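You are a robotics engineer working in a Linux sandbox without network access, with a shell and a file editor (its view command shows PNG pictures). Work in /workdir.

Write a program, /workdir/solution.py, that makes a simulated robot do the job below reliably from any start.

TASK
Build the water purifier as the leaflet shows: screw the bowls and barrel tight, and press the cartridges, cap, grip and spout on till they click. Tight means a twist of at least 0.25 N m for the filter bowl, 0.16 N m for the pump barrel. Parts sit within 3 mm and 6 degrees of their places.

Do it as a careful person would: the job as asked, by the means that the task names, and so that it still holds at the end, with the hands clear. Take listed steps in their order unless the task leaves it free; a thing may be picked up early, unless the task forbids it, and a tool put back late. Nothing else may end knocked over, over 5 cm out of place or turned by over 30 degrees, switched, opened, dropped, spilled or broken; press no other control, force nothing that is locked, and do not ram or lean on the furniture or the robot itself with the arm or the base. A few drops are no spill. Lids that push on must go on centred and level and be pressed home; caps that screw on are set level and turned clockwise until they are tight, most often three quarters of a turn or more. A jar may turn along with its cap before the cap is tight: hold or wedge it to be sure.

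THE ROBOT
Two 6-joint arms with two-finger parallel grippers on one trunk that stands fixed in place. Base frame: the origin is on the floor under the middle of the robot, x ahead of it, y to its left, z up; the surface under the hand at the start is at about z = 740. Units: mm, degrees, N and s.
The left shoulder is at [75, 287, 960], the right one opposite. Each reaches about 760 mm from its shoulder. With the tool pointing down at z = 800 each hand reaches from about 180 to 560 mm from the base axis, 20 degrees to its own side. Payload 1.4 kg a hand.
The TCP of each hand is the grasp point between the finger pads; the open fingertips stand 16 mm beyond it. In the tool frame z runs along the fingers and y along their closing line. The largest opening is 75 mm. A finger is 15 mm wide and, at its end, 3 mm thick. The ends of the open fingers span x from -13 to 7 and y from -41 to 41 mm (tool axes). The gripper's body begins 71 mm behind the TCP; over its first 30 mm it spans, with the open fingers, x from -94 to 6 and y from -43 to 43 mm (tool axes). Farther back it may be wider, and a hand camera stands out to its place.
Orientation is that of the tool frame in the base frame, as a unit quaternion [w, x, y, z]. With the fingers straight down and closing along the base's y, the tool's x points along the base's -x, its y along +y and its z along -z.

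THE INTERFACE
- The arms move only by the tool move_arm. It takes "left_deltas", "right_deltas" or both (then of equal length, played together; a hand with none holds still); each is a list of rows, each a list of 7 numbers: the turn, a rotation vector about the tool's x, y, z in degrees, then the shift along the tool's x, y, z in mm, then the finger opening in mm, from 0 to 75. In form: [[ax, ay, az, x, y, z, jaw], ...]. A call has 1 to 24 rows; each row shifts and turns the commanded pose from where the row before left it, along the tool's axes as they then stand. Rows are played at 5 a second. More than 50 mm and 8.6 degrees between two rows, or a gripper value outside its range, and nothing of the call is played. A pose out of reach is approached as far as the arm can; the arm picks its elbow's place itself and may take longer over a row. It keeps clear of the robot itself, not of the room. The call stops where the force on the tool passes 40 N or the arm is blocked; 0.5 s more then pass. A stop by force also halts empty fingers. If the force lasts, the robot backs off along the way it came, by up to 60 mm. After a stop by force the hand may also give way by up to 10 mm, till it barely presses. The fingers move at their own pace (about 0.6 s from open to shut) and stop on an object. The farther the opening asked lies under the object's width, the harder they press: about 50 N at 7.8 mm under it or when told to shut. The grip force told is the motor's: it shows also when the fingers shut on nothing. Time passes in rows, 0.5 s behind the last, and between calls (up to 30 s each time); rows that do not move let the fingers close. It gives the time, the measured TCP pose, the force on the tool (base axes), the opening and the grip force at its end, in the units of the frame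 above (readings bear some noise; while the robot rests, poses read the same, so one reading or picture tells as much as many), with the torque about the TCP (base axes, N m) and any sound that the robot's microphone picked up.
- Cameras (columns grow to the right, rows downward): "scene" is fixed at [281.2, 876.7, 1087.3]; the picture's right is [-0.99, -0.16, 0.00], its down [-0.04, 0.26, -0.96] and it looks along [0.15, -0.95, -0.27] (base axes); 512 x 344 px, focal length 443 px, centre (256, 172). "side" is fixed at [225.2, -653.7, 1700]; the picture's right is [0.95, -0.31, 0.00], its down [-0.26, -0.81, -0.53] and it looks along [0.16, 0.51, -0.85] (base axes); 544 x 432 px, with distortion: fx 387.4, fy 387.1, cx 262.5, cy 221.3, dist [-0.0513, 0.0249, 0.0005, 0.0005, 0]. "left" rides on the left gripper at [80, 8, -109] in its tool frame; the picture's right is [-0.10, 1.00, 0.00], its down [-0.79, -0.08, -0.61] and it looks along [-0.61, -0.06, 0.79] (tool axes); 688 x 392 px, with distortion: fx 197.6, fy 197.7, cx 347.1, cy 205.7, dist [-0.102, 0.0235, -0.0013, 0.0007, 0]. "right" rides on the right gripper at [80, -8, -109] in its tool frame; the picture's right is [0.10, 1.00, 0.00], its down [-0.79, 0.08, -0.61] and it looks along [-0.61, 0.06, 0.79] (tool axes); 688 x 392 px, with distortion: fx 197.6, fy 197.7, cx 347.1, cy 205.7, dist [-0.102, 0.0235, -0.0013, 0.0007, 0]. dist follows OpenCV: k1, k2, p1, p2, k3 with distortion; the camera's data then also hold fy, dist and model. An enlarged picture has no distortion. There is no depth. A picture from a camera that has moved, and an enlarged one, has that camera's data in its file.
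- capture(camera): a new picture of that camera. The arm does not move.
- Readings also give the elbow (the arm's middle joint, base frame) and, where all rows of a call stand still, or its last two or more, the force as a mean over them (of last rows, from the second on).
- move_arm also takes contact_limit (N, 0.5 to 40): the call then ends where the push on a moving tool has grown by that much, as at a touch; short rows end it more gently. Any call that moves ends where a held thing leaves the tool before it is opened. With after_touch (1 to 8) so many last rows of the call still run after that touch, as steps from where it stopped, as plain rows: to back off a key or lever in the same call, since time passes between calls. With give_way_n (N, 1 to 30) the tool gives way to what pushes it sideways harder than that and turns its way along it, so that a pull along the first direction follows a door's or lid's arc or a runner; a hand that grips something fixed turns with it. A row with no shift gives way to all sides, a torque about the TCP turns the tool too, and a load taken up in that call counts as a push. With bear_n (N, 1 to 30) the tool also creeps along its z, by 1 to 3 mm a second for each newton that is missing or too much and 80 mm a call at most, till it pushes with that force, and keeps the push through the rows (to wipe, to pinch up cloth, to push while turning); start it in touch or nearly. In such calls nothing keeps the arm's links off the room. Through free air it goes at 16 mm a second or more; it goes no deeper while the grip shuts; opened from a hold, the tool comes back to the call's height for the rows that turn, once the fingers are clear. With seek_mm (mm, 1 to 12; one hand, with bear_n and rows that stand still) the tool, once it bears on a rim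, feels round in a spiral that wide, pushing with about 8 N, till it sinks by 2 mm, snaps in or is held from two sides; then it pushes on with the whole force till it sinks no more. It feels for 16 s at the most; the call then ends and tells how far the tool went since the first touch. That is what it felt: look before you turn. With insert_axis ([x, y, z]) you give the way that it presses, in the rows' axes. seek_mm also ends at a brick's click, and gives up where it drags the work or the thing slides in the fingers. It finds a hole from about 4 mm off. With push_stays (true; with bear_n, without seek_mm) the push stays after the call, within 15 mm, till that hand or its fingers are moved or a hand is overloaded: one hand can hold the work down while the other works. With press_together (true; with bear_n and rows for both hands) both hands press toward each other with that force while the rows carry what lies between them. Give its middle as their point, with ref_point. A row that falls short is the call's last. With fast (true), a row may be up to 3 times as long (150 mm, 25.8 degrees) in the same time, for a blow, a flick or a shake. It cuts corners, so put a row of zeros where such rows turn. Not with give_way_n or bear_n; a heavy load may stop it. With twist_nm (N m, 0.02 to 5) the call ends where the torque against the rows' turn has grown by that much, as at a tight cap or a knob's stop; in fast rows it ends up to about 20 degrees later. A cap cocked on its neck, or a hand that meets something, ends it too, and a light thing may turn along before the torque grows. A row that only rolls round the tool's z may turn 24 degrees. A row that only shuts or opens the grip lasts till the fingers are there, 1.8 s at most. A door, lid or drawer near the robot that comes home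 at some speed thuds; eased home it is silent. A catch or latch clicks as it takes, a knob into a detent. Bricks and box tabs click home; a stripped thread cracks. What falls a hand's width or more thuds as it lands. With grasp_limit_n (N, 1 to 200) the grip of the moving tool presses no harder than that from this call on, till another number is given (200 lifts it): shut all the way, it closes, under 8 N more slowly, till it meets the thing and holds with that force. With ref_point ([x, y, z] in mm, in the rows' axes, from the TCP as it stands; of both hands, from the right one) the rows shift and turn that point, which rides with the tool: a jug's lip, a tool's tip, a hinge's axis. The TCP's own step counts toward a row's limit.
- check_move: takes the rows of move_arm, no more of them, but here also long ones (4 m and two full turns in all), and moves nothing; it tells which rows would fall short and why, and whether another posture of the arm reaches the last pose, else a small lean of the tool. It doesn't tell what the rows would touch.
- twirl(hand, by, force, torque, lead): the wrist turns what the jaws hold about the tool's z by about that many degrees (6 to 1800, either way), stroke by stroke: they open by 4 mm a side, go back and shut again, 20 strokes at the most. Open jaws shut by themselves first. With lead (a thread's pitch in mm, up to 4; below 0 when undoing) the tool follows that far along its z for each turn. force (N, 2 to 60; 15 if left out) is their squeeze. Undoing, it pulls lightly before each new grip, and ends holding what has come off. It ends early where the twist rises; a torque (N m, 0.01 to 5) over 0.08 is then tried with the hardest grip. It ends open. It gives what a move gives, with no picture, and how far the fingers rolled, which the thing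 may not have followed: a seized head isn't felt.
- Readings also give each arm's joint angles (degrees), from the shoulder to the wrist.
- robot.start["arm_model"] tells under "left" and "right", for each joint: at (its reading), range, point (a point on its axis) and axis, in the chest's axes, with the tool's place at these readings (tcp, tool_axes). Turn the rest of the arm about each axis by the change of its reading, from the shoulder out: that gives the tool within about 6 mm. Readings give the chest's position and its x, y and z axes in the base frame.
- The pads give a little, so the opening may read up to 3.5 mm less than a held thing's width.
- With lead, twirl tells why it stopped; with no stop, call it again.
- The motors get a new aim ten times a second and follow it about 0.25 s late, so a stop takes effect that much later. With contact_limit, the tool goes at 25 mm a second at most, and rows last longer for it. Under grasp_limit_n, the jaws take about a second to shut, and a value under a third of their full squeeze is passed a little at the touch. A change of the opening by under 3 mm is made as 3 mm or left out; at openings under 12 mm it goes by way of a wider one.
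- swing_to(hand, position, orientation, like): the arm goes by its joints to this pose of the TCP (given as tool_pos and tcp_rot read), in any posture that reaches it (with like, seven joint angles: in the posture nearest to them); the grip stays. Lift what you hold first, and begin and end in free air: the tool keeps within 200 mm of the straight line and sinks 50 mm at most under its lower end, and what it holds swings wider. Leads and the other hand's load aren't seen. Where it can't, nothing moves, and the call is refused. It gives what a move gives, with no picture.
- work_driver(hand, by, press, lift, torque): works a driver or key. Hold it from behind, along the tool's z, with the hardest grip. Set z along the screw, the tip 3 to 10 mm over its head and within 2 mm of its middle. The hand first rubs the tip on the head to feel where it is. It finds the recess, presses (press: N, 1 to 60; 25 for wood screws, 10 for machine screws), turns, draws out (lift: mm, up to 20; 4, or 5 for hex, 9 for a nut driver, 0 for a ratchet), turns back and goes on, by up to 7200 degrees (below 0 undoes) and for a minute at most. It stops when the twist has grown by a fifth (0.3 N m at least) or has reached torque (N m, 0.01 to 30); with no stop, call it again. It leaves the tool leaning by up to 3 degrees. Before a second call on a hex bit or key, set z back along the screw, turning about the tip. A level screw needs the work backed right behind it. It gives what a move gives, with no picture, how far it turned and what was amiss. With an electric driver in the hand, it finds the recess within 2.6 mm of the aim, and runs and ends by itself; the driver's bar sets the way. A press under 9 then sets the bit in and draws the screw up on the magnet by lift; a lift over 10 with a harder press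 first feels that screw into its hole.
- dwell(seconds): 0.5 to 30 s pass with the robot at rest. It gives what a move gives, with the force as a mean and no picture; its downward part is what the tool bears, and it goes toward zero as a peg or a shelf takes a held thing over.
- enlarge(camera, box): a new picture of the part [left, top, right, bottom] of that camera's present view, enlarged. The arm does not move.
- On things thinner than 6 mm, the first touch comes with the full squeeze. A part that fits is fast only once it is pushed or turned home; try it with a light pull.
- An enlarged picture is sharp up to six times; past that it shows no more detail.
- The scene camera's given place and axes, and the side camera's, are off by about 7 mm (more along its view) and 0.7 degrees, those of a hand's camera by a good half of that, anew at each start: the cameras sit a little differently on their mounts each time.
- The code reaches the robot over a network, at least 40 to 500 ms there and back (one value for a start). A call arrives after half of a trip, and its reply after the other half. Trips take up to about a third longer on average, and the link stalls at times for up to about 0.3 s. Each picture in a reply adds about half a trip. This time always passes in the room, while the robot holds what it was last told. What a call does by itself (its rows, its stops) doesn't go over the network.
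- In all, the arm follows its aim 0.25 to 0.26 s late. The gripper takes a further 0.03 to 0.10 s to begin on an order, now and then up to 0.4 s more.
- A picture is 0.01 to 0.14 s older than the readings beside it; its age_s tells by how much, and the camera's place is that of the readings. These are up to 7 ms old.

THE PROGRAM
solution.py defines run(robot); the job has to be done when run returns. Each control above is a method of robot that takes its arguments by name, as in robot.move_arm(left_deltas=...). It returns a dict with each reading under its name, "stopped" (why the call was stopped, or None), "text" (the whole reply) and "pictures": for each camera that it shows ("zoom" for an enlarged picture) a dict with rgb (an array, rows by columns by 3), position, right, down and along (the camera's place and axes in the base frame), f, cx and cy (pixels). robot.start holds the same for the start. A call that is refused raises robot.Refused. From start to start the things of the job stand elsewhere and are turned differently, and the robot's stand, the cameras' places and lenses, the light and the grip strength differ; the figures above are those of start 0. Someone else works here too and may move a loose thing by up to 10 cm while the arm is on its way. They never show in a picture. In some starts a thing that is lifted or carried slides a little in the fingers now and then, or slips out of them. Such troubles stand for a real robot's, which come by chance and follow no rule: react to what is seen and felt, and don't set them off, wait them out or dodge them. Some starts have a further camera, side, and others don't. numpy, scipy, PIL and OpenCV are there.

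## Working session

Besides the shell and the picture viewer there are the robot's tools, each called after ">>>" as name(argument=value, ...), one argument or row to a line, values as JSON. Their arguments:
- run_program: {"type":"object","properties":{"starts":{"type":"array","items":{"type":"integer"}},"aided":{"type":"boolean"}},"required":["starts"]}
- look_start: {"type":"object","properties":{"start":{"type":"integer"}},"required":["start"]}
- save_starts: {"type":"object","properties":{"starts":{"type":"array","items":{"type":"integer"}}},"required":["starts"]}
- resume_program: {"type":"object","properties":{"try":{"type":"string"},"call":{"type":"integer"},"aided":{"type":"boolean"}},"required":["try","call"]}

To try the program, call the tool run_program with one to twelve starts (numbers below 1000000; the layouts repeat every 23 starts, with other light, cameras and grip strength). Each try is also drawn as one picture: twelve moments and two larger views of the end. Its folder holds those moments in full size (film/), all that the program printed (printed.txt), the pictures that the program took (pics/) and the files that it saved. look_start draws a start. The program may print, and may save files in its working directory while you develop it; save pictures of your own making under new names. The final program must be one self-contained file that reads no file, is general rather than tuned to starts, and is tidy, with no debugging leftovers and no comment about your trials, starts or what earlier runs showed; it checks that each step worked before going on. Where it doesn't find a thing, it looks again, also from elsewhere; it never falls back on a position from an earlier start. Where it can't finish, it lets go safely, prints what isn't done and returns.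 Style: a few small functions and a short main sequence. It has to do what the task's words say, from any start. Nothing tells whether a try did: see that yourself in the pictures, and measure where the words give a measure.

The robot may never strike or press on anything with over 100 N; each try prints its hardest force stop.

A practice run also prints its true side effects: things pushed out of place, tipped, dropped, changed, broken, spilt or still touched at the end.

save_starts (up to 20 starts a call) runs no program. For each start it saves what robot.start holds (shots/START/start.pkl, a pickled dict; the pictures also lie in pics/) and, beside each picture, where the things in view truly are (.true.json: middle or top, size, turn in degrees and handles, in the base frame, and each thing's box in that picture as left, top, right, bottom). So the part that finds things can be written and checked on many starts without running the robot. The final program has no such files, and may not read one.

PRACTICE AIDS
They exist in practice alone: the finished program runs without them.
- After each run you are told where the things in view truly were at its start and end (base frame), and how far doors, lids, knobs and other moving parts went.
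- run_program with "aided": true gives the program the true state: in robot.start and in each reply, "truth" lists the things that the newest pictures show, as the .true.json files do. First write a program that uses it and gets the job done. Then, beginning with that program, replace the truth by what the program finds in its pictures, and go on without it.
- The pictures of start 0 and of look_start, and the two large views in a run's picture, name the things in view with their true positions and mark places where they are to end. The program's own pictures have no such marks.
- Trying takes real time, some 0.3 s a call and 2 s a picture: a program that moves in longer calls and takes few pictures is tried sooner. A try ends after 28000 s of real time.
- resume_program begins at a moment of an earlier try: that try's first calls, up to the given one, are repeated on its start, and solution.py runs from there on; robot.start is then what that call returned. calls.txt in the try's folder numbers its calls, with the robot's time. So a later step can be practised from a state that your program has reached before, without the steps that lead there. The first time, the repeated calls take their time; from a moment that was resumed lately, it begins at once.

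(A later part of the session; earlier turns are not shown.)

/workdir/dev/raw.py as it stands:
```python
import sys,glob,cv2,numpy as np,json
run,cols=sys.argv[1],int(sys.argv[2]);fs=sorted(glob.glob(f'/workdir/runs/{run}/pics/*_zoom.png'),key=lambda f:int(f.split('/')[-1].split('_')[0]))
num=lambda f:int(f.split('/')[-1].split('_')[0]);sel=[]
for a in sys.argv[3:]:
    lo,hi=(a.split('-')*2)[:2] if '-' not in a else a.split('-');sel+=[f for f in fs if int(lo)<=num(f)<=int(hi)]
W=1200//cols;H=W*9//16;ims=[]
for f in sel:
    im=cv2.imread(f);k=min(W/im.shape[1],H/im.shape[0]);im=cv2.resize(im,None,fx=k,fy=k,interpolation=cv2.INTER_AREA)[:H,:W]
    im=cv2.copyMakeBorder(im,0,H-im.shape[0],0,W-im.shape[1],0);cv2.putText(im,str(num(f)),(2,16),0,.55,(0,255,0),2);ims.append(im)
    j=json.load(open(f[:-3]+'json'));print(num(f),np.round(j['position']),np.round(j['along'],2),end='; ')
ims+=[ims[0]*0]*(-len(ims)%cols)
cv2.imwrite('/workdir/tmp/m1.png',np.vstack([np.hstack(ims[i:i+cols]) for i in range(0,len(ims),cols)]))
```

>>> run_program(
  starts=[183,190,176,177,178,182,161,162,164,165,168,169],
)

```text
start 183: the program ran to its end; ended at 2580 s after 1141 calls; force stops 0; side effects: none; picture: runs/062_start183/film.png
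truly, at the start (base frame, mm): bowl seal middle [450.0, -88.0, 752.0], turned -90.0 degrees; bowl seal middle [450.0, -172.0, 752.0], turned -90.0 degrees; pump piston middle [560.0, 410.0, 806.0], turned -90.0 degrees; sediment cartridge middle [422.0, 263.0, 756.0], turned -25.0 degrees; carbon cartridge middle [627.0, -112.0, 756.0], turned 111.0 degrees; filter bowl middle [603.0, -289.0, 767.0], turned -37.0 degrees; filter bowl middle [333.0, 56.0, 767.0], turned -146.0 degrees; pump barrel middle [455.0, 492.0, 756.0], turned 0.0 degrees; barrel cap middle [464.0, 391.0, 747.0], turned 148.0 degrees; pump grip middle [331.0, 505.0, 755.0], turned 8.0 degrees; purifier spout middle [622.0, 156.0, 747.0], turned 22.0 degrees
truly, at the end (base frame, mm): bowl seal middle [510.0, 195.0, 768.0], turned -130.0 degrees; bowl seal middle [510.0, 110.0, 768.0], turned -128.0 degrees; pump piston middle [510.0, 275.0, 842.0], turned -120.0 degrees; sediment cartridge middle [510.0, 194.0, 824.0], turned -146.0 degrees; carbon cartridge middle [510.0, 109.0, 824.0], turned 54.0 degrees; filter bowl middle [510.0, 110.0, 824.0], turned 90.0 degrees; filter bowl middle [510.0, 195.0, 824.0], turned 153.0 degrees; pump barrel middle [510.0, 275.0, 816.0], turned -72.0 degrees; barrel cap middle [510.0, 275.0, 865.0], turned 162.0 degrees; pump grip middle [510.0, 275.0, 909.0], turned 32.0 degrees; purifier spout middle [510.0, 25.0, 811.0], turned -91.0 degrees
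Trying again: the right arm cannot reach there.
The purifier is built.

start 190: the program ran to its end; ended at 2099 s after 1205 calls; force stops 0; side effects: none; picture: runs/062_start190/film.png
truly, at the start (base frame, mm): bowl seal middle [450.0, -188.0, 752.0], turned -90.0 degrees; bowl seal middle [450.0, -272.0, 752.0], turned -90.0 degrees; pump piston middle [560.0, 310.0, 806.0], turned -90.0 degrees; sediment cartridge middle [311.0, -117.0, 756.0], turned 173.0 degrees; carbon cartridge middle [709.0, -66.0, 756.0], turned -12.0 degrees; filter bowl middle [649.0, 160.0, 767.0], turned -1.0 degrees; filter bowl middle [550.0, -305.0, 767.0], turned 2.0 degrees; pump barrel middle [680.0, 58.0, 756.0], turned -27.0 degrees; barrel cap middle [363.0, 279.0, 747.0], turned 75.0 degrees; pump grip middle [446.0, 123.0, 755.0], turned -127.0 degrees; purifier spout middle [582.0, -28.0, 747.0], turned -17.0 degrees
truly, at the end (base frame, mm): bowl seal middle [509.0, 95.0, 768.0], turned -91.0 degrees; bowl seal middle [510.0, 10.0, 768.0], turned -43.0 degrees; pump piston middle [510.0, 175.0, 842.0], turned -105.0 degrees; sediment cartridge middle [510.0, 94.0, 824.0], turned -125.0 degrees; carbon cartridge middle [510.0, 9.0, 825.0], turned 100.0 degrees; filter bowl middle [510.0, 95.0, 824.0], turned -32.0 degrees; filter bowl middle [510.0, 10.0, 824.0], turned 62.0 degrees; pump barrel middle [510.0, 175.0, 816.0], turned 154.0 degrees; barrel cap middle [510.0, 175.0, 865.0], turned 130.0 degrees; pump grip middle [510.0, 175.0, 909.0], turned -148.0 degrees; purifier spout middle [510.0, -75.0, 811.0], turned -90.0 degrees
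The purifier is built.

start 176: the program ran to its end; ended at 1686 s after 970 calls; force stops 0; side effects: none; picture: runs/062_start176/film.png
truly, at the start (base frame, mm): bowl seal middle [450.0, -338.0, 752.0], turned -90.0 degrees; bowl seal middle [450.0, -422.0, 752.0], turned -90.0 degrees; pump piston middle [560.0, 160.0, 806.0], turned -90.0 degrees; sediment cartridge middle [729.0, -469.0, 756.0], turned -116.0 degrees; carbon cartridge middle [590.0, -502.0, 756.0], turned -4.0 degrees; filter bowl middle [523.0, -312.0, 767.0], turned 91.0 degrees; filter bowl middle [455.0, -528.0, 767.0], turned 160.0 degrees; pump barrel middle [399.0, 99.0, 756.0], turned -177.0 degrees; barrel cap middle [665.0, 170.0, 747.0], turned -145.0 degrees; pump grip middle [465.0, 180.0, 755.0], turned -36.0 degrees; purifier spout middle [427.0, -145.0, 747.0], turned 0.0 degrees
truly, at the end (base frame, mm): bowl seal middle [510.0, -56.0, 768.0], turned -46.0 degrees; bowl seal middle [510.0, -140.0, 768.0], turned -88.0 degrees; pump piston middle [510.0, 25.0, 842.0], turned -106.0 degrees; sediment cartridge middle [510.0, -55.0, 824.0], turned 56.0 degrees; carbon cartridge middle [509.0, -140.0, 825.0], turned 155.0 degrees; filter bowl middle [510.0, -55.0, 824.0], turned 118.0 degrees; filter bowl middle [510.0, -140.0, 824.0], turned -146.0 degrees; pump barrel middle [510.0, 25.0, 816.0], turned 41.0 degrees; barrel cap middle [510.0, 25.0, 865.0], turned -159.0 degrees; pump grip middle [510.0, 25.0, 909.0], turned 4.0 degrees; purifier spout middle [510.0, -225.0, 811.0], turned -90.0 degrees
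Trying again: the barrel slipped out of the fingers.
The purifier is built.

start 177: the program ran to its end; ended at 2154 s after 1123 calls; force stops 0; side effects: none; picture: runs/062_start177/film.png
truly, at the start (base frame, mm): bowl seal middle [450.0, -338.0, 752.0], turned -90.0 degrees; bowl seal middle [450.0, -422.0, 752.0], turned -90.0 degrees; pump piston middle [560.0, 160.0, 806.0], turned -90.0 degrees; sediment cartridge middle [712.0, -348.0, 756.0], turned 88.0 degrees; carbon cartridge middle [381.0, -228.0, 756.0], turned 138.0 degrees; filter bowl middle [611.0, -214.0, 767.0], turned 162.0 degrees; filter bowl middle [555.0, -375.0, 767.0], turned 134.0 degrees; pump barrel middle [561.0, 110.0, 756.0], turned -1.0 degrees; barrel cap middle [397.0, -14.0, 747.0], turned 17.0 degrees; pump grip middle [269.0, 192.0, 755.0], turned -89.0 degrees; purifier spout middle [473.0, 164.0, 747.0], turned 91.0 degrees
truly, at the end (base frame, mm): bowl seal middle [510.0, -55.0, 768.0], turned -73.0 degrees; bowl seal middle [510.0, -141.0, 768.0], turned -52.0 degrees; pump piston middle [510.0, 25.0, 842.0], turned -106.0 degrees; sediment cartridge middle [510.0, -55.0, 824.0], turned -90.0 degrees; carbon cartridge middle [510.0, -141.0, 825.0], turned -126.0 degrees; filter bowl middle [510.0, -55.0, 824.0], turned -134.0 degrees; filter bowl middle [510.0, -140.0, 824.0], turned 179.0 degrees; pump barrel middle [510.0, 25.0, 816.0], turned 130.0 degrees; barrel cap middle [510.0, 25.0, 865.0], turned -2.0 degrees; pump grip middle [510.0, 25.0, 909.0], turned -18.0 degrees; purifier spout middle [511.0, -225.0, 811.0], turned -87.0 degrees
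The purifier is built.

start 178: the program ran to its end; ended at 1928 s after 1054 calls; force stops 0; side effects: none; picture: runs/062_start178/film.png
truly, at the start (base frame, mm): bowl seal middle [450.0, -238.0, 752.0], turned -90.0 degrees; bowl seal middle [450.0, -322.0, 752.0], turned -90.0 degrees; pump piston middle [560.0, 260.0, 806.0], turned -90.0 degrees; sediment cartridge middle [577.0, -229.0, 756.0], turned 19.0 degrees; carbon cartridge middle [656.0, -108.0, 756.0], turned -166.0 degrees; filter bowl middle [747.0, -345.0, 767.0], turned 112.0 degrees; filter bowl middle [647.0, -19.0, 767.0], turned 172.0 degrees; pump barrel middle [429.0, 115.0, 756.0], turned -90.0 degrees; barrel cap middle [308.0, 179.0, 747.0], turned -5.0 degrees; pump grip middle [321.0, 358.0, 755.0], turned -168.0 degrees; purifier spout middle [431.0, 301.0, 747.0], turned -130.0 degrees
truly, at the end (base frame, mm): bowl seal middle [510.0, -40.0, 768.0], turned -49.0 degrees; bowl seal middle [510.0, 45.0, 768.0], turned -81.0 degrees; pump piston middle [510.0, 125.0, 842.0], turned -108.0 degrees; sediment cartridge middle [510.0, 45.0, 824.0], turned -73.0 degrees; carbon cartridge middle [510.0, -40.0, 824.0], turned -115.0 degrees; filter bowl middle [510.0, -40.0, 824.0], turned -166.0 degrees; filter bowl middle [510.0, 45.0, 824.0], turned -130.0 degrees; pump barrel middle [510.0, 125.0, 816.0], turned 150.0 degrees; barrel cap middle [510.0, 125.0, 865.0], turned 60.0 degrees; pump grip middle [510.0, 125.0, 909.0], turned -121.0 degrees; purifier spout middle [511.0, -125.0, 811.0], turned -88.0 degrees
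The purifier is built.

start 182: the program ran to its end; ended at 2349 s after 1451 calls; force stops 0; side effects: none; picture: runs/062_start182/film.png
truly, at the start (base frame, mm): bowl seal middle [450.0, -238.0, 752.0], turned -90.0 degrees; bowl seal middle [450.0, -322.0, 752.0], turned -90.0 degrees; pump piston middle [560.0, 260.0, 806.0], turned -90.0 degrees; sediment cartridge middle [330.0, -160.0, 756.0], turned 0.0 degrees; carbon cartridge middle [569.0, -66.0, 756.0], turned -98.0 degrees; filter bowl middle [676.0, -229.0, 767.0], turned 157.0 degrees; filter bowl middle [587.0, -339.0, 767.0], turned 5.0 degrees; pump barrel middle [421.0, 240.0, 756.0], turned 16.0 degrees; barrel cap middle [478.0, 322.0, 747.0], turned -70.0 degrees; pump grip middle [567.0, 411.0, 755.0], turned -110.0 degrees; purifier spout middle [551.0, 91.0, 761.0], turned -140.0 degrees
truly, at the end (base frame, mm): bowl seal middle [509.0, -41.0, 768.0], turned -51.0 degrees; bowl seal middle [510.0, 44.0, 768.0], turned -66.0 degrees; pump piston middle [510.0, 125.0, 842.0], turned -109.0 degrees; sediment cartridge middle [510.0, 44.0, 824.0], turned -101.0 degrees; carbon cartridge middle [510.0, -41.0, 824.0], turned -120.0 degrees; filter bowl middle [510.0, 45.0, 824.0], turned 132.0 degrees; filter bowl middle [510.0, -40.0, 824.0], turned 72.0 degrees; pump barrel middle [510.0, 125.0, 816.0], turned 149.0 degrees; barrel cap middle [510.0, 125.0, 865.0], turned -34.0 degrees; pump grip middle [510.0, 125.0, 909.0], turned -140.0 degrees; purifier spout middle [510.0, -125.0, 811.0], turned -90.0 degrees
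The purifier is built.

start 161: the program ran to its end; ended at 1938 s after 1081 calls; force stops 0; side effects: none; picture: runs/062_start161/film.png
truly, at the start (base frame, mm): bowl seal middle [450.0, -288.0, 752.0], turned -90.0 degrees; bowl seal middle [450.0, -372.0, 752.0], turned -90.0 degrees; pump piston middle [560.0, 210.0, 806.0], turned -90.0 degrees; sediment cartridge middle [383.0, -9.0, 756.0], turned -63.0 degrees; carbon cartridge middle [615.0, 27.0, 756.0], turned -49.0 degrees; filter bowl middle [381.0, -492.0, 767.0], turned 25.0 degrees; filter bowl middle [543.0, -371.0, 767.0], turned 85.0 degrees; pump barrel middle [302.0, 174.0, 756.0], turned -18.0 degrees; barrel cap middle [380.0, 353.0, 747.0], turned 163.0 degrees; pump grip middle [415.0, 178.0, 755.0], turned -10.0 degrees; purifier spout middle [672.0, -201.0, 747.0], turned -150.0 degrees
truly, at the end (base frame, mm): bowl seal middle [511.0, -5.0, 768.0], turned -52.0 degrees; bowl seal middle [509.0, -90.0, 768.0], turned -84.0 degrees; pump piston middle [510.0, 75.0, 842.0], turned -104.0 degrees; sediment cartridge middle [510.0, -6.0, 825.0], turned -169.0 degrees; carbon cartridge middle [510.0, -90.0, 824.0], turned 166.0 degrees; filter bowl middle [510.0, -90.0, 824.0], turned -126.0 degrees; filter bowl middle [510.0, -5.0, 824.0], turned -98.0 degrees; pump barrel middle [510.0, 75.0, 816.0], turned 99.0 degrees; barrel cap middle [510.0, 75.0, 865.0], turned -161.0 degrees; pump grip middle [510.0, 75.0, 909.0], turned 45.0 degrees; purifier spout middle [510.0, -175.0, 811.0], turned -89.0 degrees
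The purifier is built.

start 162: the program ran to its end; ended at 2294 s after 1134 calls; force stops 0; side effects: none; picture: runs/062_start162/film.png
truly, at the start (base frame, mm): bowl seal middle [450.0, -188.0, 752.0], turned -90.0 degrees; bowl seal middle [450.0, -272.0, 752.0], turned -90.0 degrees; pump piston middle [560.0, 310.0, 806.0], turned -90.0 degrees; sediment cartridge middle [422.0, -71.0, 756.0], turned 31.0 degrees; carbon cartridge middle [568.0, -220.0, 756.0], turned -117.0 degrees; filter bowl middle [622.0, 120.0, 767.0], turned -17.0 degrees; filter bowl middle [630.0, 9.0, 767.0], turned 8.0 degrees; pump barrel middle [521.0, 251.0, 756.0], turned -17.0 degrees; barrel cap middle [369.0, 371.0, 747.0], turned -33.0 degrees; pump grip middle [512.0, 403.0, 755.0], turned 12.0 degrees; purifier spout middle [426.0, 53.0, 747.0], turned 78.0 degrees
truly, at the end (base frame, mm): bowl seal middle [510.0, 95.0, 768.0], turned -117.0 degrees; bowl seal middle [510.0, 10.0, 768.0], turned -66.0 degrees; pump piston middle [510.0, 175.0, 842.0], turned -84.0 degrees; sediment cartridge middle [510.0, 95.0, 824.0], turned 153.0 degrees; carbon cartridge middle [509.0, 10.0, 824.0], turned -68.0 degrees; filter bowl middle [510.0, 10.0, 824.0], turned 111.0 degrees; filter bowl middle [510.0, 95.0, 824.0], turned 110.0 degrees; pump barrel middle [510.0, 175.0, 816.0], turned 3.0 degrees; barrel cap middle [510.0, 175.0, 865.0], turned -95.0 degrees; pump grip middle [510.0, 175.0, 909.0], turned 22.0 degrees; purifier spout middle [510.0, -75.0, 811.0], turned -90.0 degrees
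The purifier is built.

start 164: the program ran to its end; ended at 1918 s after 1035 calls; force stops 0; side effects: none; picture: runs/062_start164/film.png
truly, at the start (base frame, mm): bowl seal middle [450.0, -88.0, 752.0], turned -90.0 degrees; bowl seal middle [450.0, -172.0, 752.0], turned -90.0 degrees; pump piston middle [560.0, 410.0, 806.0], turned -90.0 degrees; sediment cartridge middle [645.0, 24.0, 756.0], turned 123.0 degrees; carbon cartridge middle [623.0, -245.0, 756.0], turned -66.0 degrees; filter bowl middle [416.0, 96.0, 767.0], turned -133.0 degrees; filter bowl middle [445.0, -320.0, 767.0], turned 30.0 degrees; pump barrel middle [659.0, 259.0, 756.0], turned -171.0 degrees; barrel cap middle [481.0, 410.0, 747.0], turned -114.0 degrees; pump grip middle [648.0, 429.0, 755.0], turned 29.0 degrees; purifier spout middle [369.0, 370.0, 747.0], turned 109.0 degrees
truly, at the end (base frame, mm): bowl seal middle [511.0, 110.0, 768.0], turned -136.0 degrees; bowl seal middle [511.0, 195.0, 768.0], turned -137.0 degrees; pump piston middle [510.0, 275.0, 842.0], turned -83.0 degrees; sediment cartridge middle [510.0, 194.0, 824.0], turned 57.0 degrees; carbon cartridge middle [511.0, 110.0, 824.0], turned -151.0 degrees; filter bowl middle [510.0, 195.0, 824.0], turned -163.0 degrees; filter bowl middle [510.0, 110.0, 824.0], turned 97.0 degrees; pump barrel middle [510.0, 275.0, 816.0], turned -96.0 degrees; barrel cap middle [510.0, 275.0, 865.0], turned -42.0 degrees; pump grip middle [510.0, 275.0, 909.0], turned 17.0 degrees; purifier spout middle [510.0, 25.0, 811.0], turned -90.0 degrees
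The purifier is built.

start 165: the program ran to its end; ended at 1859 s after 1049 calls; force stops 1, the hardest at 40 N; side effects: none; picture: runs/062_start165/film.png
truly, at the start (base frame, mm): bowl seal middle [450.0, -188.0, 752.0], turned -90.0 degrees; bowl seal middle [450.0, -272.0, 752.0], turned -90.0 degrees; pump piston middle [560.0, 310.0, 806.0], turned -90.0 degrees; sediment cartridge middle [546.0, -396.0, 756.0], turned -1.0 degrees; carbon cartridge middle [548.0, -239.0, 756.0], turned -24.0 degrees; filter bowl middle [662.0, -378.0, 767.0], turned 126.0 degrees; filter bowl middle [647.0, -210.0, 767.0], turned 103.0 degrees; pump barrel middle [661.0, 34.0, 756.0], turned -25.0 degrees; barrel cap middle [452.0, 96.0, 747.0], turned -168.0 degrees; pump grip middle [610.0, 179.0, 755.0], turned -146.0 degrees; purifier spout middle [317.0, 209.0, 747.0], turned -147.0 degrees
truly, at the end (base frame, mm): bowl seal middle [509.0, 95.0, 768.0], turned -120.0 degrees; bowl seal middle [510.0, 10.0, 768.0], turned -70.0 degrees; pump piston middle [510.0, 175.0, 842.0], turned -120.0 degrees; sediment cartridge middle [509.0, 94.0, 824.0], turned -133.0 degrees; carbon cartridge middle [510.0, 9.0, 824.0], turned -113.0 degrees; filter bowl middle [510.0, 10.0, 824.0], turned -143.0 degrees; filter bowl middle [510.0, 95.0, 824.0], turned -58.0 degrees; pump barrel middle [510.0, 175.0, 816.0], turned 159.0 degrees; barrel cap middle [510.0, 175.0, 865.0], turned -165.0 degrees; pump grip middle [510.0, 175.0, 909.0], turned -106.0 degrees; purifier spout middle [510.0, -75.0, 811.0], turned -90.0 degrees
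The purifier is built.

start 168: the program ran to its end; ended at 2155 s after 1104 calls; force stops 0; side effects: none; picture: runs/062_start168/film.png
truly, at the start (base frame, mm): bowl seal middle [450.0, -288.0, 752.0], turned -90.0 degrees; bowl seal middle [450.0, -372.0, 752.0], turned -90.0 degrees; pump piston middle [560.0, 210.0, 806.0], turned -90.0 degrees; sediment cartridge middle [398.0, -79.0, 756.0], turned -111.0 degrees; carbon cartridge middle [282.0, -100.0, 756.0], turned 150.0 degrees; filter bowl middle [608.0, -10.0, 767.0], turned -49.0 degrees; filter bowl middle [658.0, -157.0, 767.0], turned 80.0 degrees; pump barrel middle [672.0, 307.0, 756.0], turned -90.0 degrees; barrel cap middle [373.0, 239.0, 747.0], turned 6.0 degrees; pump grip middle [497.0, 429.0, 755.0], turned -146.0 degrees; purifier spout middle [379.0, 79.0, 747.0], turned 42.0 degrees
truly, at the end (base frame, mm): bowl seal middle [509.0, -5.0, 768.0], turned -67.0 degrees; bowl seal middle [509.0, -91.0, 768.0], turned -47.0 degrees; pump piston middle [510.0, 76.0, 842.0], turned -102.0 degrees; sediment cartridge middle [510.0, -6.0, 824.0], turned -121.0 degrees; carbon cartridge middle [509.0, -91.0, 824.0], turned -116.0 degrees; filter bowl middle [510.0, -5.0, 824.0], turned -104.0 degrees; filter bowl middle [510.0, -90.0, 824.0], turned -170.0 degrees; pump barrel middle [510.0, 75.0, 816.0], turned -20.0 degrees; barrel cap middle [510.0, 75.0, 865.0], turned 61.0 degrees; pump grip middle [510.0, 76.0, 909.0], turned 136.0 degrees; purifier spout middle [510.0, -175.0, 811.0], turned -90.0 degrees
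Trying again: the right arm cannot reach there.
Trying again: the barrel slipped out of the fingers.
Trying again: the spout slipped out of the fingers.
The purifier is built.

start 169: the program ran to its end; ended at 2144 s after 1150 calls; force stops 0; side effects: none; picture: runs/062_start169/film.png
truly, at the start (base frame, mm): bowl seal middle [450.0, -288.0, 752.0], turned -90.0 degrees; bowl seal middle [450.0, -372.0, 752.0], turned -90.0 degrees; pump piston middle [560.0, 210.0, 806.0], turned -90.0 degrees; sediment cartridge middle [777.0, -368.0, 756.0], turned -107.0 degrees; carbon cartridge middle [427.0, -133.0, 756.0], turned -5.0 degrees; filter bowl middle [571.0, -229.0, 767.0], turned 164.0 degrees; filter bowl middle [624.0, -47.0, 767.0], turned 95.0 degrees; pump barrel middle [397.0, 29.0, 756.0], turned 64.0 degrees; barrel cap middle [443.0, 198.0, 747.0], turned 37.0 degrees; pump grip middle [650.0, 211.0, 755.0], turned 32.0 degrees; purifier spout middle [490.0, 414.0, 747.0], turned -3.0 degrees
truly, at the end (base frame, mm): bowl seal middle [510.0, -91.0, 768.0], turned -22.0 degrees; bowl seal middle [510.0, -6.0, 768.0], turned -48.0 degrees; pump piston middle [511.0, 75.0, 842.0], turned -104.0 degrees; sediment cartridge middle [510.0, -6.0, 824.0], turned -94.0 degrees; carbon cartridge middle [510.0, -92.0, 825.0], turned -116.0 degrees; filter bowl middle [510.0, -90.0, 824.0], turned 174.0 degrees; filter bowl middle [510.0, -5.0, 824.0], turned 161.0 degrees; pump barrel middle [510.0, 75.0, 816.0], turned 159.0 degrees; barrel cap middle [510.0, 75.0, 865.0], turned 87.0 degrees; pump grip middle [511.0, 75.0, 909.0], turned 17.0 degrees; purifier spout middle [509.0, -175.0, 811.0], turned -92.0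 degrees
Trying again: the seal has hooked on its boss.
The purifier is built.
```

```bash
cd /workdir; ls runs/062_start183/film | tr '\n' ' '; python3 - <<'E'
import cv2,glob,numpy as np,itertools
ims=[]
for d in sorted(glob.glob('runs/062_*')):
    f=sorted(x for x in glob.glob(d+'/film/*') if x.endswith(('png','jpg')))[-1];im=cv2.imread(f);im=cv2.resize(im,(400,280),interpolation=cv2.INTER_AREA)
    cv2.putText(im,d[-3:],(4,270),0,.7,(0,255,0),2);ims.append(im)
cv2.imwrite('tmp/m1.png',np.vstack([np.hstack(ims[i:i+3]) for i in range(0,12,3)]))
for d in sorted(glob.glob('runs/062_*')):
    k=[l.split()[-1] for l in open(d+'/calls.txt')]
    print(d[-3:],[n for a,g in itertools.groupby(k) for n in [len(list(g))] if n>14 and a=='move_arm'])
E
```

```text
00_0s.png 01_52s.png 02_140s.png 03_233s.png 04_372s.png 05_585s.png 06_902s.png 07_1111s.png 08_1370s.png 09_1690s.png 10_2304s.png 11_2580s.png 161 [16, 16, 111, 134, 102]
162 [83, 148, 110, 15, 15]
164 [15, 163, 80, 76]
165 [15, 100, 122, 111]
168 [16, 105, 109, 118]
169 [15, 15, 15, 16, 101, 24, 113, 111]
176 [15, 16, 105, 100, 96]
177 [17, 16, 86, 114, 116, 15]
178 [15, 16, 108, 124, 98]
182 [17, 16, 15, 129, 94, 99]
183 [15, 17, 15, 87, 83, 102]
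190 [17, 15, 95, 111, 127]
```

View /workdir/tmp/m1.png

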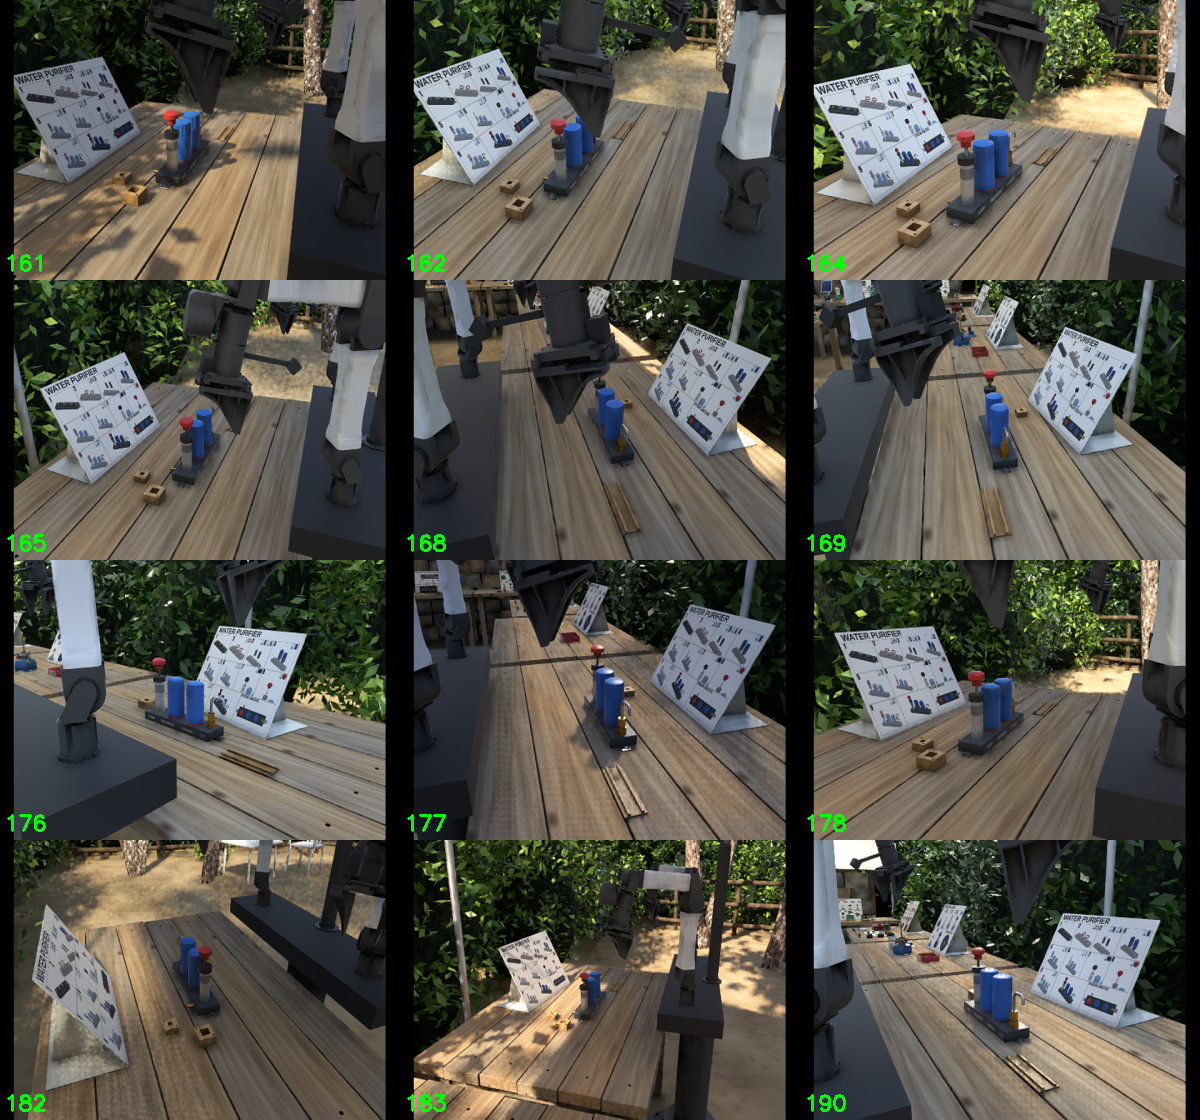

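```bash
cd /workdir; cmp solution.py tmp/final_v3.py && echo same; L=$(ls runs/062_start182/pics | grep zoom.png | sed 's/_.*//' | sort -n | awk 'NR>70 && NR%7==0' | head -48 | sed 's/^0*//' | tr '\n' ' '); python3 dev/raw.py 062_start182 8 $L | cut -c1-60
```

```text
same
132 [ 423. -324. 1044.] [ 0.77 -0.1  -0.63]; 141 [ 276. -327
```

View /workdir/tmp/m1.png

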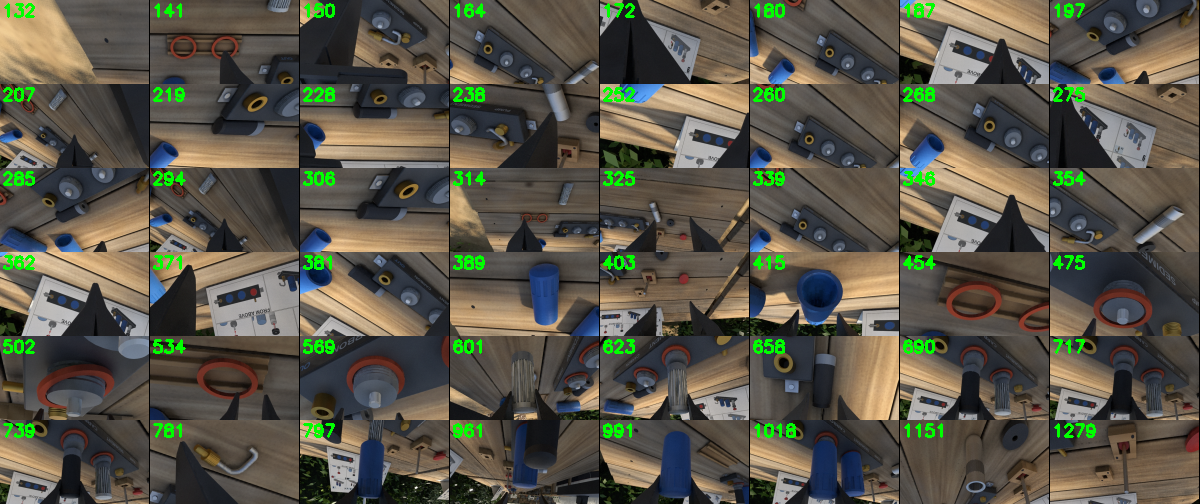

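>>> run_program(
  starts=[163,166,170,171,172,173,174,175,179,180,181],
)

```text
start 163: the program ran to its end; ended at 2084 s after 1140 calls; force stops 0; side effects: none; picture: runs/063_start163/film.png
truly, at the start (base frame, mm): bowl seal middle [500.0, -288.0, 752.0], turned -90.0 degrees; bowl seal middle [500.0, -372.0, 752.0], turned -90.0 degrees; pump piston middle [610.0, 210.0, 806.0], turned -90.0 degrees; sediment cartridge middle [611.0, -280.0, 756.0], turned -104.0 degrees; carbon cartridge middle [423.0, -98.0, 756.0], turned -29.0 degrees; filter bowl middle [640.0, -72.0, 767.0], turned -82.0 degrees; filter bowl middle [425.0, -472.0, 767.0], turned -46.0 degrees; pump barrel middle [451.0, 238.0, 756.0], turned 45.0 degrees; barrel cap middle [389.0, 0.0, 747.0], turned -22.0 degrees; pump grip middle [722.0, 67.0, 755.0], turned 97.0 degrees; purifier spout middle [592.0, 306.0, 747.0], turned -20.0 degrees
truly, at the end (base frame, mm): bowl seal middle [560.0, -5.0, 768.0], turned -66.0 degrees; bowl seal middle [559.0, -91.0, 768.0], turned -75.0 degrees; pump piston middle [561.0, 75.0, 842.0], turned -101.0 degrees; sediment cartridge middle [560.0, -5.0, 824.0], turned -129.0 degrees; carbon cartridge middle [559.0, -91.0, 824.0], turned 140.0 degrees; filter bowl middle [560.0, -5.0, 824.0], turned 180.0 degrees; filter bowl middle [560.0, -90.0, 824.0], turned -126.0 degrees; pump barrel middle [560.0, 75.0, 816.0], turned 174.0 degrees; barrel cap middle [560.0, 75.0, 865.0], turned 38.0 degrees; pump grip middle [561.0, 75.0, 909.0], turned 84.0 degrees; purifier spout middle [559.0, -175.0, 811.0], turned -91.0 degrees
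Trying again: the seal slipped out of the fingers.
The purifier is built.

start 166: the program ran to its end; ended at 1838 s after 1027 calls; force stops 0; side effects: none; picture: runs/063_start166/film.png
truly, at the start (base frame, mm): bowl seal middle [450.0, -338.0, 752.0], turned -90.0 degrees; bowl seal middle [450.0, -422.0, 752.0], turned -90.0 degrees; pump piston middle [560.0, 160.0, 806.0], turned -90.0 degrees; sediment cartridge middle [617.0, -194.0, 756.0], turned 6.0 degrees; carbon cartridge middle [322.0, -473.0, 756.0], turned -34.0 degrees; filter bowl middle [651.0, -330.0, 767.0], turned -155.0 degrees; filter bowl middle [520.0, -407.0, 767.0], turned -119.0 degrees; pump barrel middle [627.0, -66.0, 756.0], turned 81.0 degrees; barrel cap middle [424.0, -63.0, 747.0], turned 99.0 degrees; pump grip middle [455.0, 377.0, 755.0], turned 132.0 degrees; purifier spout middle [673.0, 195.0, 747.0], turned 173.0 degrees
truly, at the end (base frame, mm): bowl seal middle [509.0, -140.0, 768.0], turned -40.0 degrees; bowl seal middle [510.0, -55.0, 768.0], turned -99.0 degrees; pump piston middle [510.0, 25.0, 842.0], turned -104.0 degrees; sediment cartridge middle [510.0, -56.0, 824.0], turned -127.0 degrees; carbon cartridge middle [509.0, -141.0, 824.0], turned 152.0 degrees; filter bowl middle [510.0, -55.0, 824.0], turned 141.0 degrees; filter bowl middle [510.0, -140.0, 824.0], turned -107.0 degrees; pump barrel middle [510.0, 25.0, 816.0], turned -158.0 degrees; barrel cap middle [510.0, 25.0, 865.0], turned 160.0 degrees; pump grip middle [510.0, 25.0, 909.0], turned 147.0 degrees; purifier spout middle [510.0, -225.0, 811.0], turned -90.0 degrees
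The purifier is built.

start 170: the program ran to its end; ended at 1937 s after 1007 calls; force stops 0; side effects: none; picture: runs/063_start170/film.png
truly, at the start (base frame, mm): bowl seal middle [450.0, -288.0, 752.0], turned -90.0 degrees; bowl seal middle [450.0, -372.0, 752.0], turned -90.0 degrees; pump piston middle [560.0, 210.0, 806.0], turned -90.0 degrees; sediment cartridge middle [484.0, -487.0, 756.0], turned -31.0 degrees; carbon cartridge middle [637.0, -284.0, 756.0], turned -6.0 degrees; filter bowl middle [612.0, -196.0, 767.0], turned 21.0 degrees; filter bowl middle [633.0, -411.0, 767.0], turned 118.0 degrees; pump barrel middle [296.0, -8.0, 756.0], turned 96.0 degrees; barrel cap middle [291.0, 379.0, 747.0], turned 15.0 degrees; pump grip middle [409.0, 282.0, 755.0], turned 70.0 degrees; purifier spout middle [431.0, 31.0, 747.0], turned 133.0 degrees
truly, at the end (base frame, mm): bowl seal middle [510.0, -5.0, 768.0], turned -51.0 degrees; bowl seal middle [510.0, -90.0, 768.0], turned -51.0 degrees; pump piston middle [510.0, 75.0, 842.0], turned -100.0 degrees; sediment cartridge middle [510.0, -5.0, 824.0], turned -139.0 degrees; carbon cartridge middle [511.0, -90.0, 824.0], turned -133.0 degrees; filter bowl middle [510.0, -5.0, 824.0], turned 137.0 degrees; filter bowl middle [510.0, -90.0, 824.0], turned -100.0 degrees; pump barrel middle [510.0, 75.0, 816.0], turned 163.0 degrees; barrel cap middle [510.0, 75.0, 865.0], turned 47.0 degrees; pump grip middle [510.0, 75.0, 909.0], turned 116.0 degrees; purifier spout middle [510.0, -175.0, 811.0], turned -90.0 degrees
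The purifier is built.

start 171: the program ran to its end; ended at 2079 s after 1199 calls; force stops 0; side effects: none; picture: runs/063_start171/film.png
truly, at the start (base frame, mm): bowl seal middle [450.0, -388.0, 752.0], turned -90.0 degrees; bowl seal middle [450.0, -472.0, 752.0], turned -90.0 degrees; pump piston middle [560.0, 110.0, 806.0], turned -90.0 degrees; sediment cartridge middle [443.0, -284.0, 757.0], turned -151.0 degrees; carbon cartridge middle [695.0, -203.0, 756.0], turned -69.0 degrees; filter bowl middle [697.0, -58.0, 767.0], turned 90.0 degrees; filter bowl middle [287.0, -362.0, 767.0], turned 11.0 degrees; pump barrel middle [598.0, -16.0, 756.0], turned 12.0 degrees; barrel cap middle [396.0, 55.0, 747.0], turned 13.0 degrees; pump grip middle [526.0, 284.0, 755.0], turned 149.0 degrees; purifier spout middle [258.0, 62.0, 747.0], turned -139.0 degrees
truly, at the end (base frame, mm): bowl seal middle [509.0, -106.0, 768.0], turned -57.0 degrees; bowl seal middle [510.0, -190.0, 768.0], turned -51.0 degrees; pump piston middle [511.0, -25.0, 842.0], turned -108.0 degrees; sediment cartridge middle [510.0, -105.0, 824.0], turned -74.0 degrees; carbon cartridge middle [510.0, -190.0, 824.0], turned -176.0 degrees; filter bowl middle [510.0, -105.0, 824.0], turned -145.0 degrees; filter bowl middle [510.0, -190.0, 824.0], turned -124.0 degrees; pump barrel middle [510.0, -25.0, 816.0], turned 52.0 degrees; barrel cap middle [510.0, -25.0, 865.0], turned 64.0 degrees; pump grip middle [511.0, -25.0, 909.0], turned 150.0 degrees; purifier spout middle [509.0, -275.0, 811.0], turned -91.0 degrees
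The purifier is built.

start 172: the program ran to its end; ended at 2048 s after 1073 calls; force stops 0; side effects: none; picture: runs/063_start172/film.png
truly, at the start (base frame, mm): bowl seal middle [450.0, -388.0, 752.0], turned -90.0 degrees; bowl seal middle [450.0, -472.0, 752.0], turned -90.0 degrees; pump piston middle [560.0, 110.0, 806.0], turned -90.0 degrees; sediment cartridge middle [720.0, -470.0, 756.0], turned 126.0 degrees; carbon cartridge middle [264.0, -315.0, 756.0], turned -80.0 degrees; filter bowl middle [613.0, -217.0, 767.0], turned -108.0 degrees; filter bowl middle [586.0, -370.0, 767.0], turned -138.0 degrees; pump barrel middle [630.0, -62.0, 756.0], turned 164.0 degrees; barrel cap middle [383.0, -176.0, 747.0], turned 50.0 degrees; pump grip middle [467.0, 89.0, 755.0], turned -166.0 degrees; purifier spout middle [362.0, 42.0, 747.0], turned 177.0 degrees
truly, at the end (base frame, mm): bowl seal middle [510.0, -105.0, 768.0], turned -28.0 degrees; bowl seal middle [510.0, -190.0, 768.0], turned -69.0 degrees; pump piston middle [510.0, -26.0, 842.0], turned -110.0 degrees; sediment cartridge middle [510.0, -106.0, 824.0], turned -31.0 degrees; carbon cartridge middle [509.0, -190.0, 824.0], turned 154.0 degrees; filter bowl middle [510.0, -105.0, 824.0], turned 174.0 degrees; filter bowl middle [510.0, -190.0, 824.0], turned 179.0 degrees; pump barrel middle [510.0, -25.0, 816.0], turned -15.0 degrees; barrel cap middle [510.0, -25.0, 865.0], turned -9.0 degrees; pump grip middle [510.0, -26.0, 909.0], turned 180.0 degrees; purifier spout middle [510.0, -275.0, 811.0], turned -91.0 degrees
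Trying again: the seal slipped out of the fingers.
The purifier is built.

start 173: the program ran to its end; ended at 2212 s after 1136 calls; force stops 1, the hardest at 40 N; side effects: none; picture: runs/063_start173/film.png
truly, at the start (base frame, mm): bowl seal middle [450.0, -388.0, 752.0], turned -90.0 degrees; bowl seal middle [450.0, -472.0, 752.0], turned -90.0 degrees; pump piston middle [560.0, 110.0, 806.0], turned -90.0 degrees; sediment cartridge middle [639.0, -413.0, 756.0], turned -101.0 degrees; carbon cartridge middle [767.0, -356.0, 756.0], turned -136.0 degrees; filter bowl middle [310.0, -350.0, 767.0], turned 7.0 degrees; filter bowl middle [454.0, -305.0, 767.0], turned 133.0 degrees; pump barrel middle [306.0, -186.0, 756.0], turned -68.0 degrees; barrel cap middle [406.0, -4.0, 747.0], turned -25.0 degrees; pump grip middle [438.0, 69.0, 755.0], turned 134.0 degrees; purifier spout middle [671.0, -184.0, 747.0], turned 146.0 degrees
truly, at the end (base frame, mm): bowl seal middle [510.0, -190.0, 768.0], turned -41.0 degrees; bowl seal middle [510.0, -105.0, 768.0], turned -80.0 degrees; pump piston middle [509.0, -25.0, 842.0], turned -85.0 degrees; sediment cartridge middle [509.0, -105.0, 824.0], turned -151.0 degrees; carbon cartridge middle [510.0, -190.0, 824.0], turned -125.0 degrees; filter bowl middle [510.0, -190.0, 824.0], turned -86.0 degrees; filter bowl middle [510.0, -105.0, 824.0], turned -107.0 degrees; pump barrel middle [510.0, -25.0, 816.0], turned 171.0 degrees; barrel cap middle [510.0, -25.0, 865.0], turned -83.0 degrees; pump grip middle [509.0, -25.0, 909.0], turned 105.0 degrees; purifier spout middle [510.0, -275.0, 811.0], turned -91.0 degrees
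The purifier is built.

start 174: the program ran to its end; ended at 2300 s after 1220 calls; force stops 0; side effects: none; picture: runs/063_start174/film.png
truly, at the start (base frame, mm): bowl seal middle [450.0, -388.0, 752.0], turned -90.0 degrees; bowl seal middle [450.0, -472.0, 752.0], turned -90.0 degrees; pump piston middle [560.0, 110.0, 806.0], turned -90.0 degrees; sediment cartridge middle [578.0, -396.0, 757.0], turned -105.0 degrees; carbon cartridge middle [548.0, -328.0, 757.0], turned -70.0 degrees; filter bowl middle [670.0, -273.0, 767.0], turned 77.0 degrees; filter bowl middle [560.0, -533.0, 767.0], turned 122.0 degrees; pump barrel middle [299.0, 71.0, 756.0], turned -7.0 degrees; barrel cap middle [446.0, -164.0, 747.0], turned -90.0 degrees; pump grip middle [706.0, -35.0, 755.0], turned 146.0 degrees; purifier spout middle [344.0, -91.0, 747.0], turned -58.0 degrees
truly, at the end (base frame, mm): bowl seal middle [509.0, -105.0, 768.0], turned -140.0 degrees; bowl seal middle [510.0, -190.0, 768.0], turned -115.0 degrees; pump piston middle [510.0, -25.0, 842.0], turned -111.0 degrees; sediment cartridge middle [510.0, -105.0, 824.0], turned 173.0 degrees; carbon cartridge middle [510.0, -190.0, 824.0], turned -102.0 degrees; filter bowl middle [510.0, -105.0, 824.0], turned 128.0 degrees; filter bowl middle [510.0, -190.0, 824.0], turned -150.0 degrees; pump barrel middle [510.0, -25.0, 816.0], turned 131.0 degrees; barrel cap middle [510.0, -25.0, 865.0], turned -75.0 degrees; pump grip middle [510.0, -25.0, 909.0], turned 141.0 degrees; purifier spout middle [510.0, -275.0, 811.0], turned -90.0 degrees
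Trying again: the right arm cannot reach there.
Trying again: the seal has hooked on its boss.
The purifier is built.

start 175: the program ran to its end; ended at 1934 s after 1128 calls; force stops 0; side effects: none; picture: runs/063_start175/film.png
truly, at the start (base frame, mm): bowl seal middle [450.0, -288.0, 752.0], turned -90.0 degrees; bowl seal middle [450.0, -372.0, 752.0], turned -90.0 degrees; pump piston middle [560.0, 210.0, 806.0], turned -90.0 degrees; sediment cartridge middle [630.0, -290.0, 756.0], turned -148.0 degrees; carbon cartridge middle [601.0, -443.0, 756.0], turned 51.0 degrees; filter bowl middle [668.0, -95.0, 767.0], turned -143.0 degrees; filter bowl middle [331.0, -361.0, 767.0], turned -12.0 degrees; pump barrel middle [513.0, 178.0, 756.0], turned 45.0 degrees; barrel cap middle [397.0, 163.0, 747.0], turned 29.0 degrees; pump grip middle [419.0, 258.0, 755.0], turned 29.0 degrees; purifier spout middle [697.0, 31.0, 747.0], turned -88.0 degrees
truly, at the end (base frame, mm): bowl seal middle [510.0, -6.0, 768.0], turned -42.0 degrees; bowl seal middle [509.0, -91.0, 768.0], turned -49.0 degrees; pump piston middle [510.0, 75.0, 842.0], turned -104.0 degrees; sediment cartridge middle [511.0, -5.0, 824.0], turned -130.0 degrees; carbon cartridge middle [511.0, -90.0, 824.0], turned -142.0 degrees; filter bowl middle [510.0, -5.0, 824.0], turned -58.0 degrees; filter bowl middle [510.0, -90.0, 824.0], turned -84.0 degrees; pump barrel middle [510.0, 75.0, 816.0], turned -23.0 degrees; barrel cap middle [510.0, 75.0, 865.0], turned 83.0 degrees; pump grip middle [510.0, 75.0, 909.0], turned 74.0 degrees; purifier spout middle [510.0, -175.0, 811.0], turned -90.0 degrees
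The purifier is built.

start 179: the program ran to its end; ended at 2394 s after 1158 calls; force stops 0; side effects: none; picture: runs/063_start179/film.png
truly, at the start (base frame, mm): bowl seal middle [450.0, -338.0, 752.0], turned -90.0 degrees; bowl seal middle [450.0, -422.0, 752.0], turned -90.0 degrees; pump piston middle [560.0, 160.0, 806.0], turned -90.0 degrees; sediment cartridge middle [389.0, -162.0, 756.0], turned 117.0 degrees; carbon cartridge middle [402.0, -262.0, 756.0], turned 178.0 degrees; filter bowl middle [612.0, -256.0, 767.0], turned 129.0 degrees; filter bowl middle [364.0, -526.0, 767.0], turned -169.0 degrees; pump barrel middle [374.0, 38.0, 756.0], turned 142.0 degrees; barrel cap middle [317.0, 127.0, 747.0], turned -109.0 degrees; pump grip middle [591.0, -105.0, 755.0], turned -25.0 degrees; purifier spout middle [628.0, 127.0, 747.0], turned -70.0 degrees
truly, at the end (base frame, mm): bowl seal middle [510.0, -56.0, 768.0], turned -79.0 degrees; bowl seal middle [510.0, -140.0, 768.0], turned -97.0 degrees; pump piston middle [510.0, 25.0, 842.0], turned -99.0 degrees; sediment cartridge middle [510.0, -55.0, 824.0], turned 44.0 degrees; carbon cartridge middle [510.0, -140.0, 824.0], turned -125.0 degrees; filter bowl middle [510.0, -55.0, 824.0], turned 125.0 degrees; filter bowl middle [510.0, -140.0, 824.0], turned -109.0 degrees; pump barrel middle [510.0, 25.0, 816.0], turned 5.0 degrees; barrel cap middle [510.0, 25.0, 865.0], turned -44.0 degrees; pump grip middle [510.0, 25.0, 909.0], turned 136.0 degrees; purifier spout middle [511.0, -225.0, 811.0], turned -88.0 degrees
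The purifier is built.

start 180: the program ran to its end; ended at 1799 s after 1033 calls; force stops 0; side effects: none; picture: runs/063_start180/film.png
truly, at the start (base frame, mm): bowl seal middle [450.0, -88.0, 752.0], turned -90.0 degrees; bowl seal middle [450.0, -172.0, 752.0], turned -90.0 degrees; pump piston middle [560.0, 410.0, 806.0], turned -90.0 degrees; sediment cartridge middle [656.0, -149.0, 756.0], turned 88.0 degrees; carbon cartridge middle [564.0, -124.0, 756.0], turned -120.0 degrees; filter bowl middle [347.0, 33.0, 767.0], turned -52.0 degrees; filter bowl middle [601.0, 42.0, 767.0], turned -104.0 degrees; pump barrel middle [484.0, 408.0, 756.0], turned 79.0 degrees; barrel cap middle [268.0, 281.0, 747.0], turned -58.0 degrees; pump grip middle [342.0, 292.0, 755.0], turned -129.0 degrees; purifier spout middle [337.0, 166.0, 747.0], turned -25.0 degrees
truly, at the end (base frame, mm): bowl seal middle [509.0, 109.0, 768.0], turned -137.0 degrees; bowl seal middle [510.0, 196.0, 768.0], turned -131.0 degrees; pump piston middle [509.0, 275.0, 842.0], turned -141.0 degrees; sediment cartridge middle [510.0, 196.0, 825.0], turned -129.0 degrees; carbon cartridge middle [510.0, 110.0, 824.0], turned 1.0 degrees; filter bowl middle [510.0, 110.0, 824.0], turned 8.0 degrees; filter bowl middle [510.0, 195.0, 824.0], turned 151.0 degrees; pump barrel middle [510.0, 275.0, 816.0], turned 97.0 degrees; barrel cap middle [510.0, 275.0, 865.0], turned -14.0 degrees; pump grip middle [509.0, 275.0, 909.0], turned 150.0 degrees; purifier spout middle [510.0, 25.0, 811.0], turned -89.0 degrees
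The purifier is built.

start 181: the program ran to its end; ended at 2308 s after 1096 calls; force stops 0; side effects: none; picture: runs/063_start181/film.png
truly, at the start (base frame, mm): bowl seal middle [450.0, -338.0, 752.0], turned -90.0 degrees; bowl seal middle [450.0, -422.0, 752.0], turned -90.0 degrees; pump piston middle [560.0, 160.0, 806.0], turned -90.0 degrees; sediment cartridge middle [533.0, -407.0, 756.0], turned -179.0 degrees; carbon cartridge middle [692.0, -333.0, 756.0], turned 14.0 degrees; filter bowl middle [629.0, -195.0, 767.0], turned 126.0 degrees; filter bowl middle [414.0, -515.0, 767.0], turned 116.0 degrees; pump barrel middle [445.0, 153.0, 756.0], turned -61.0 degrees; barrel cap middle [314.0, -72.0, 747.0], turned -25.0 degrees; pump grip middle [626.0, -49.0, 755.0], turned -146.0 degrees; purifier spout middle [548.0, 300.0, 747.0], turned -87.0 degrees
truly, at the end (base frame, mm): bowl seal middle [509.0, -56.0, 768.0], turned -62.0 degrees; bowl seal middle [510.0, -140.0, 768.0], turned -85.0 degrees; pump piston middle [511.0, 25.0, 842.0], turned -98.0 degrees; sediment cartridge middle [510.0, -55.0, 824.0], turned -135.0 degrees; carbon cartridge middle [510.0, -140.0, 824.0], turned 177.0 degrees; filter bowl middle [510.0, -55.0, 824.0], turned 137.0 degrees; filter bowl middle [510.0, -140.0, 824.0], turned -144.0 degrees; pump barrel middle [510.0, 25.0, 816.0], turned 5.0 degrees; barrel cap middle [510.0, 25.0, 865.0], turned 35.0 degrees; pump grip middle [511.0, 25.0, 909.0], turned -177.0 degrees; purifier spout middle [511.0, -225.0, 811.0], turned -88.0 degrees
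The purifier is built.
```

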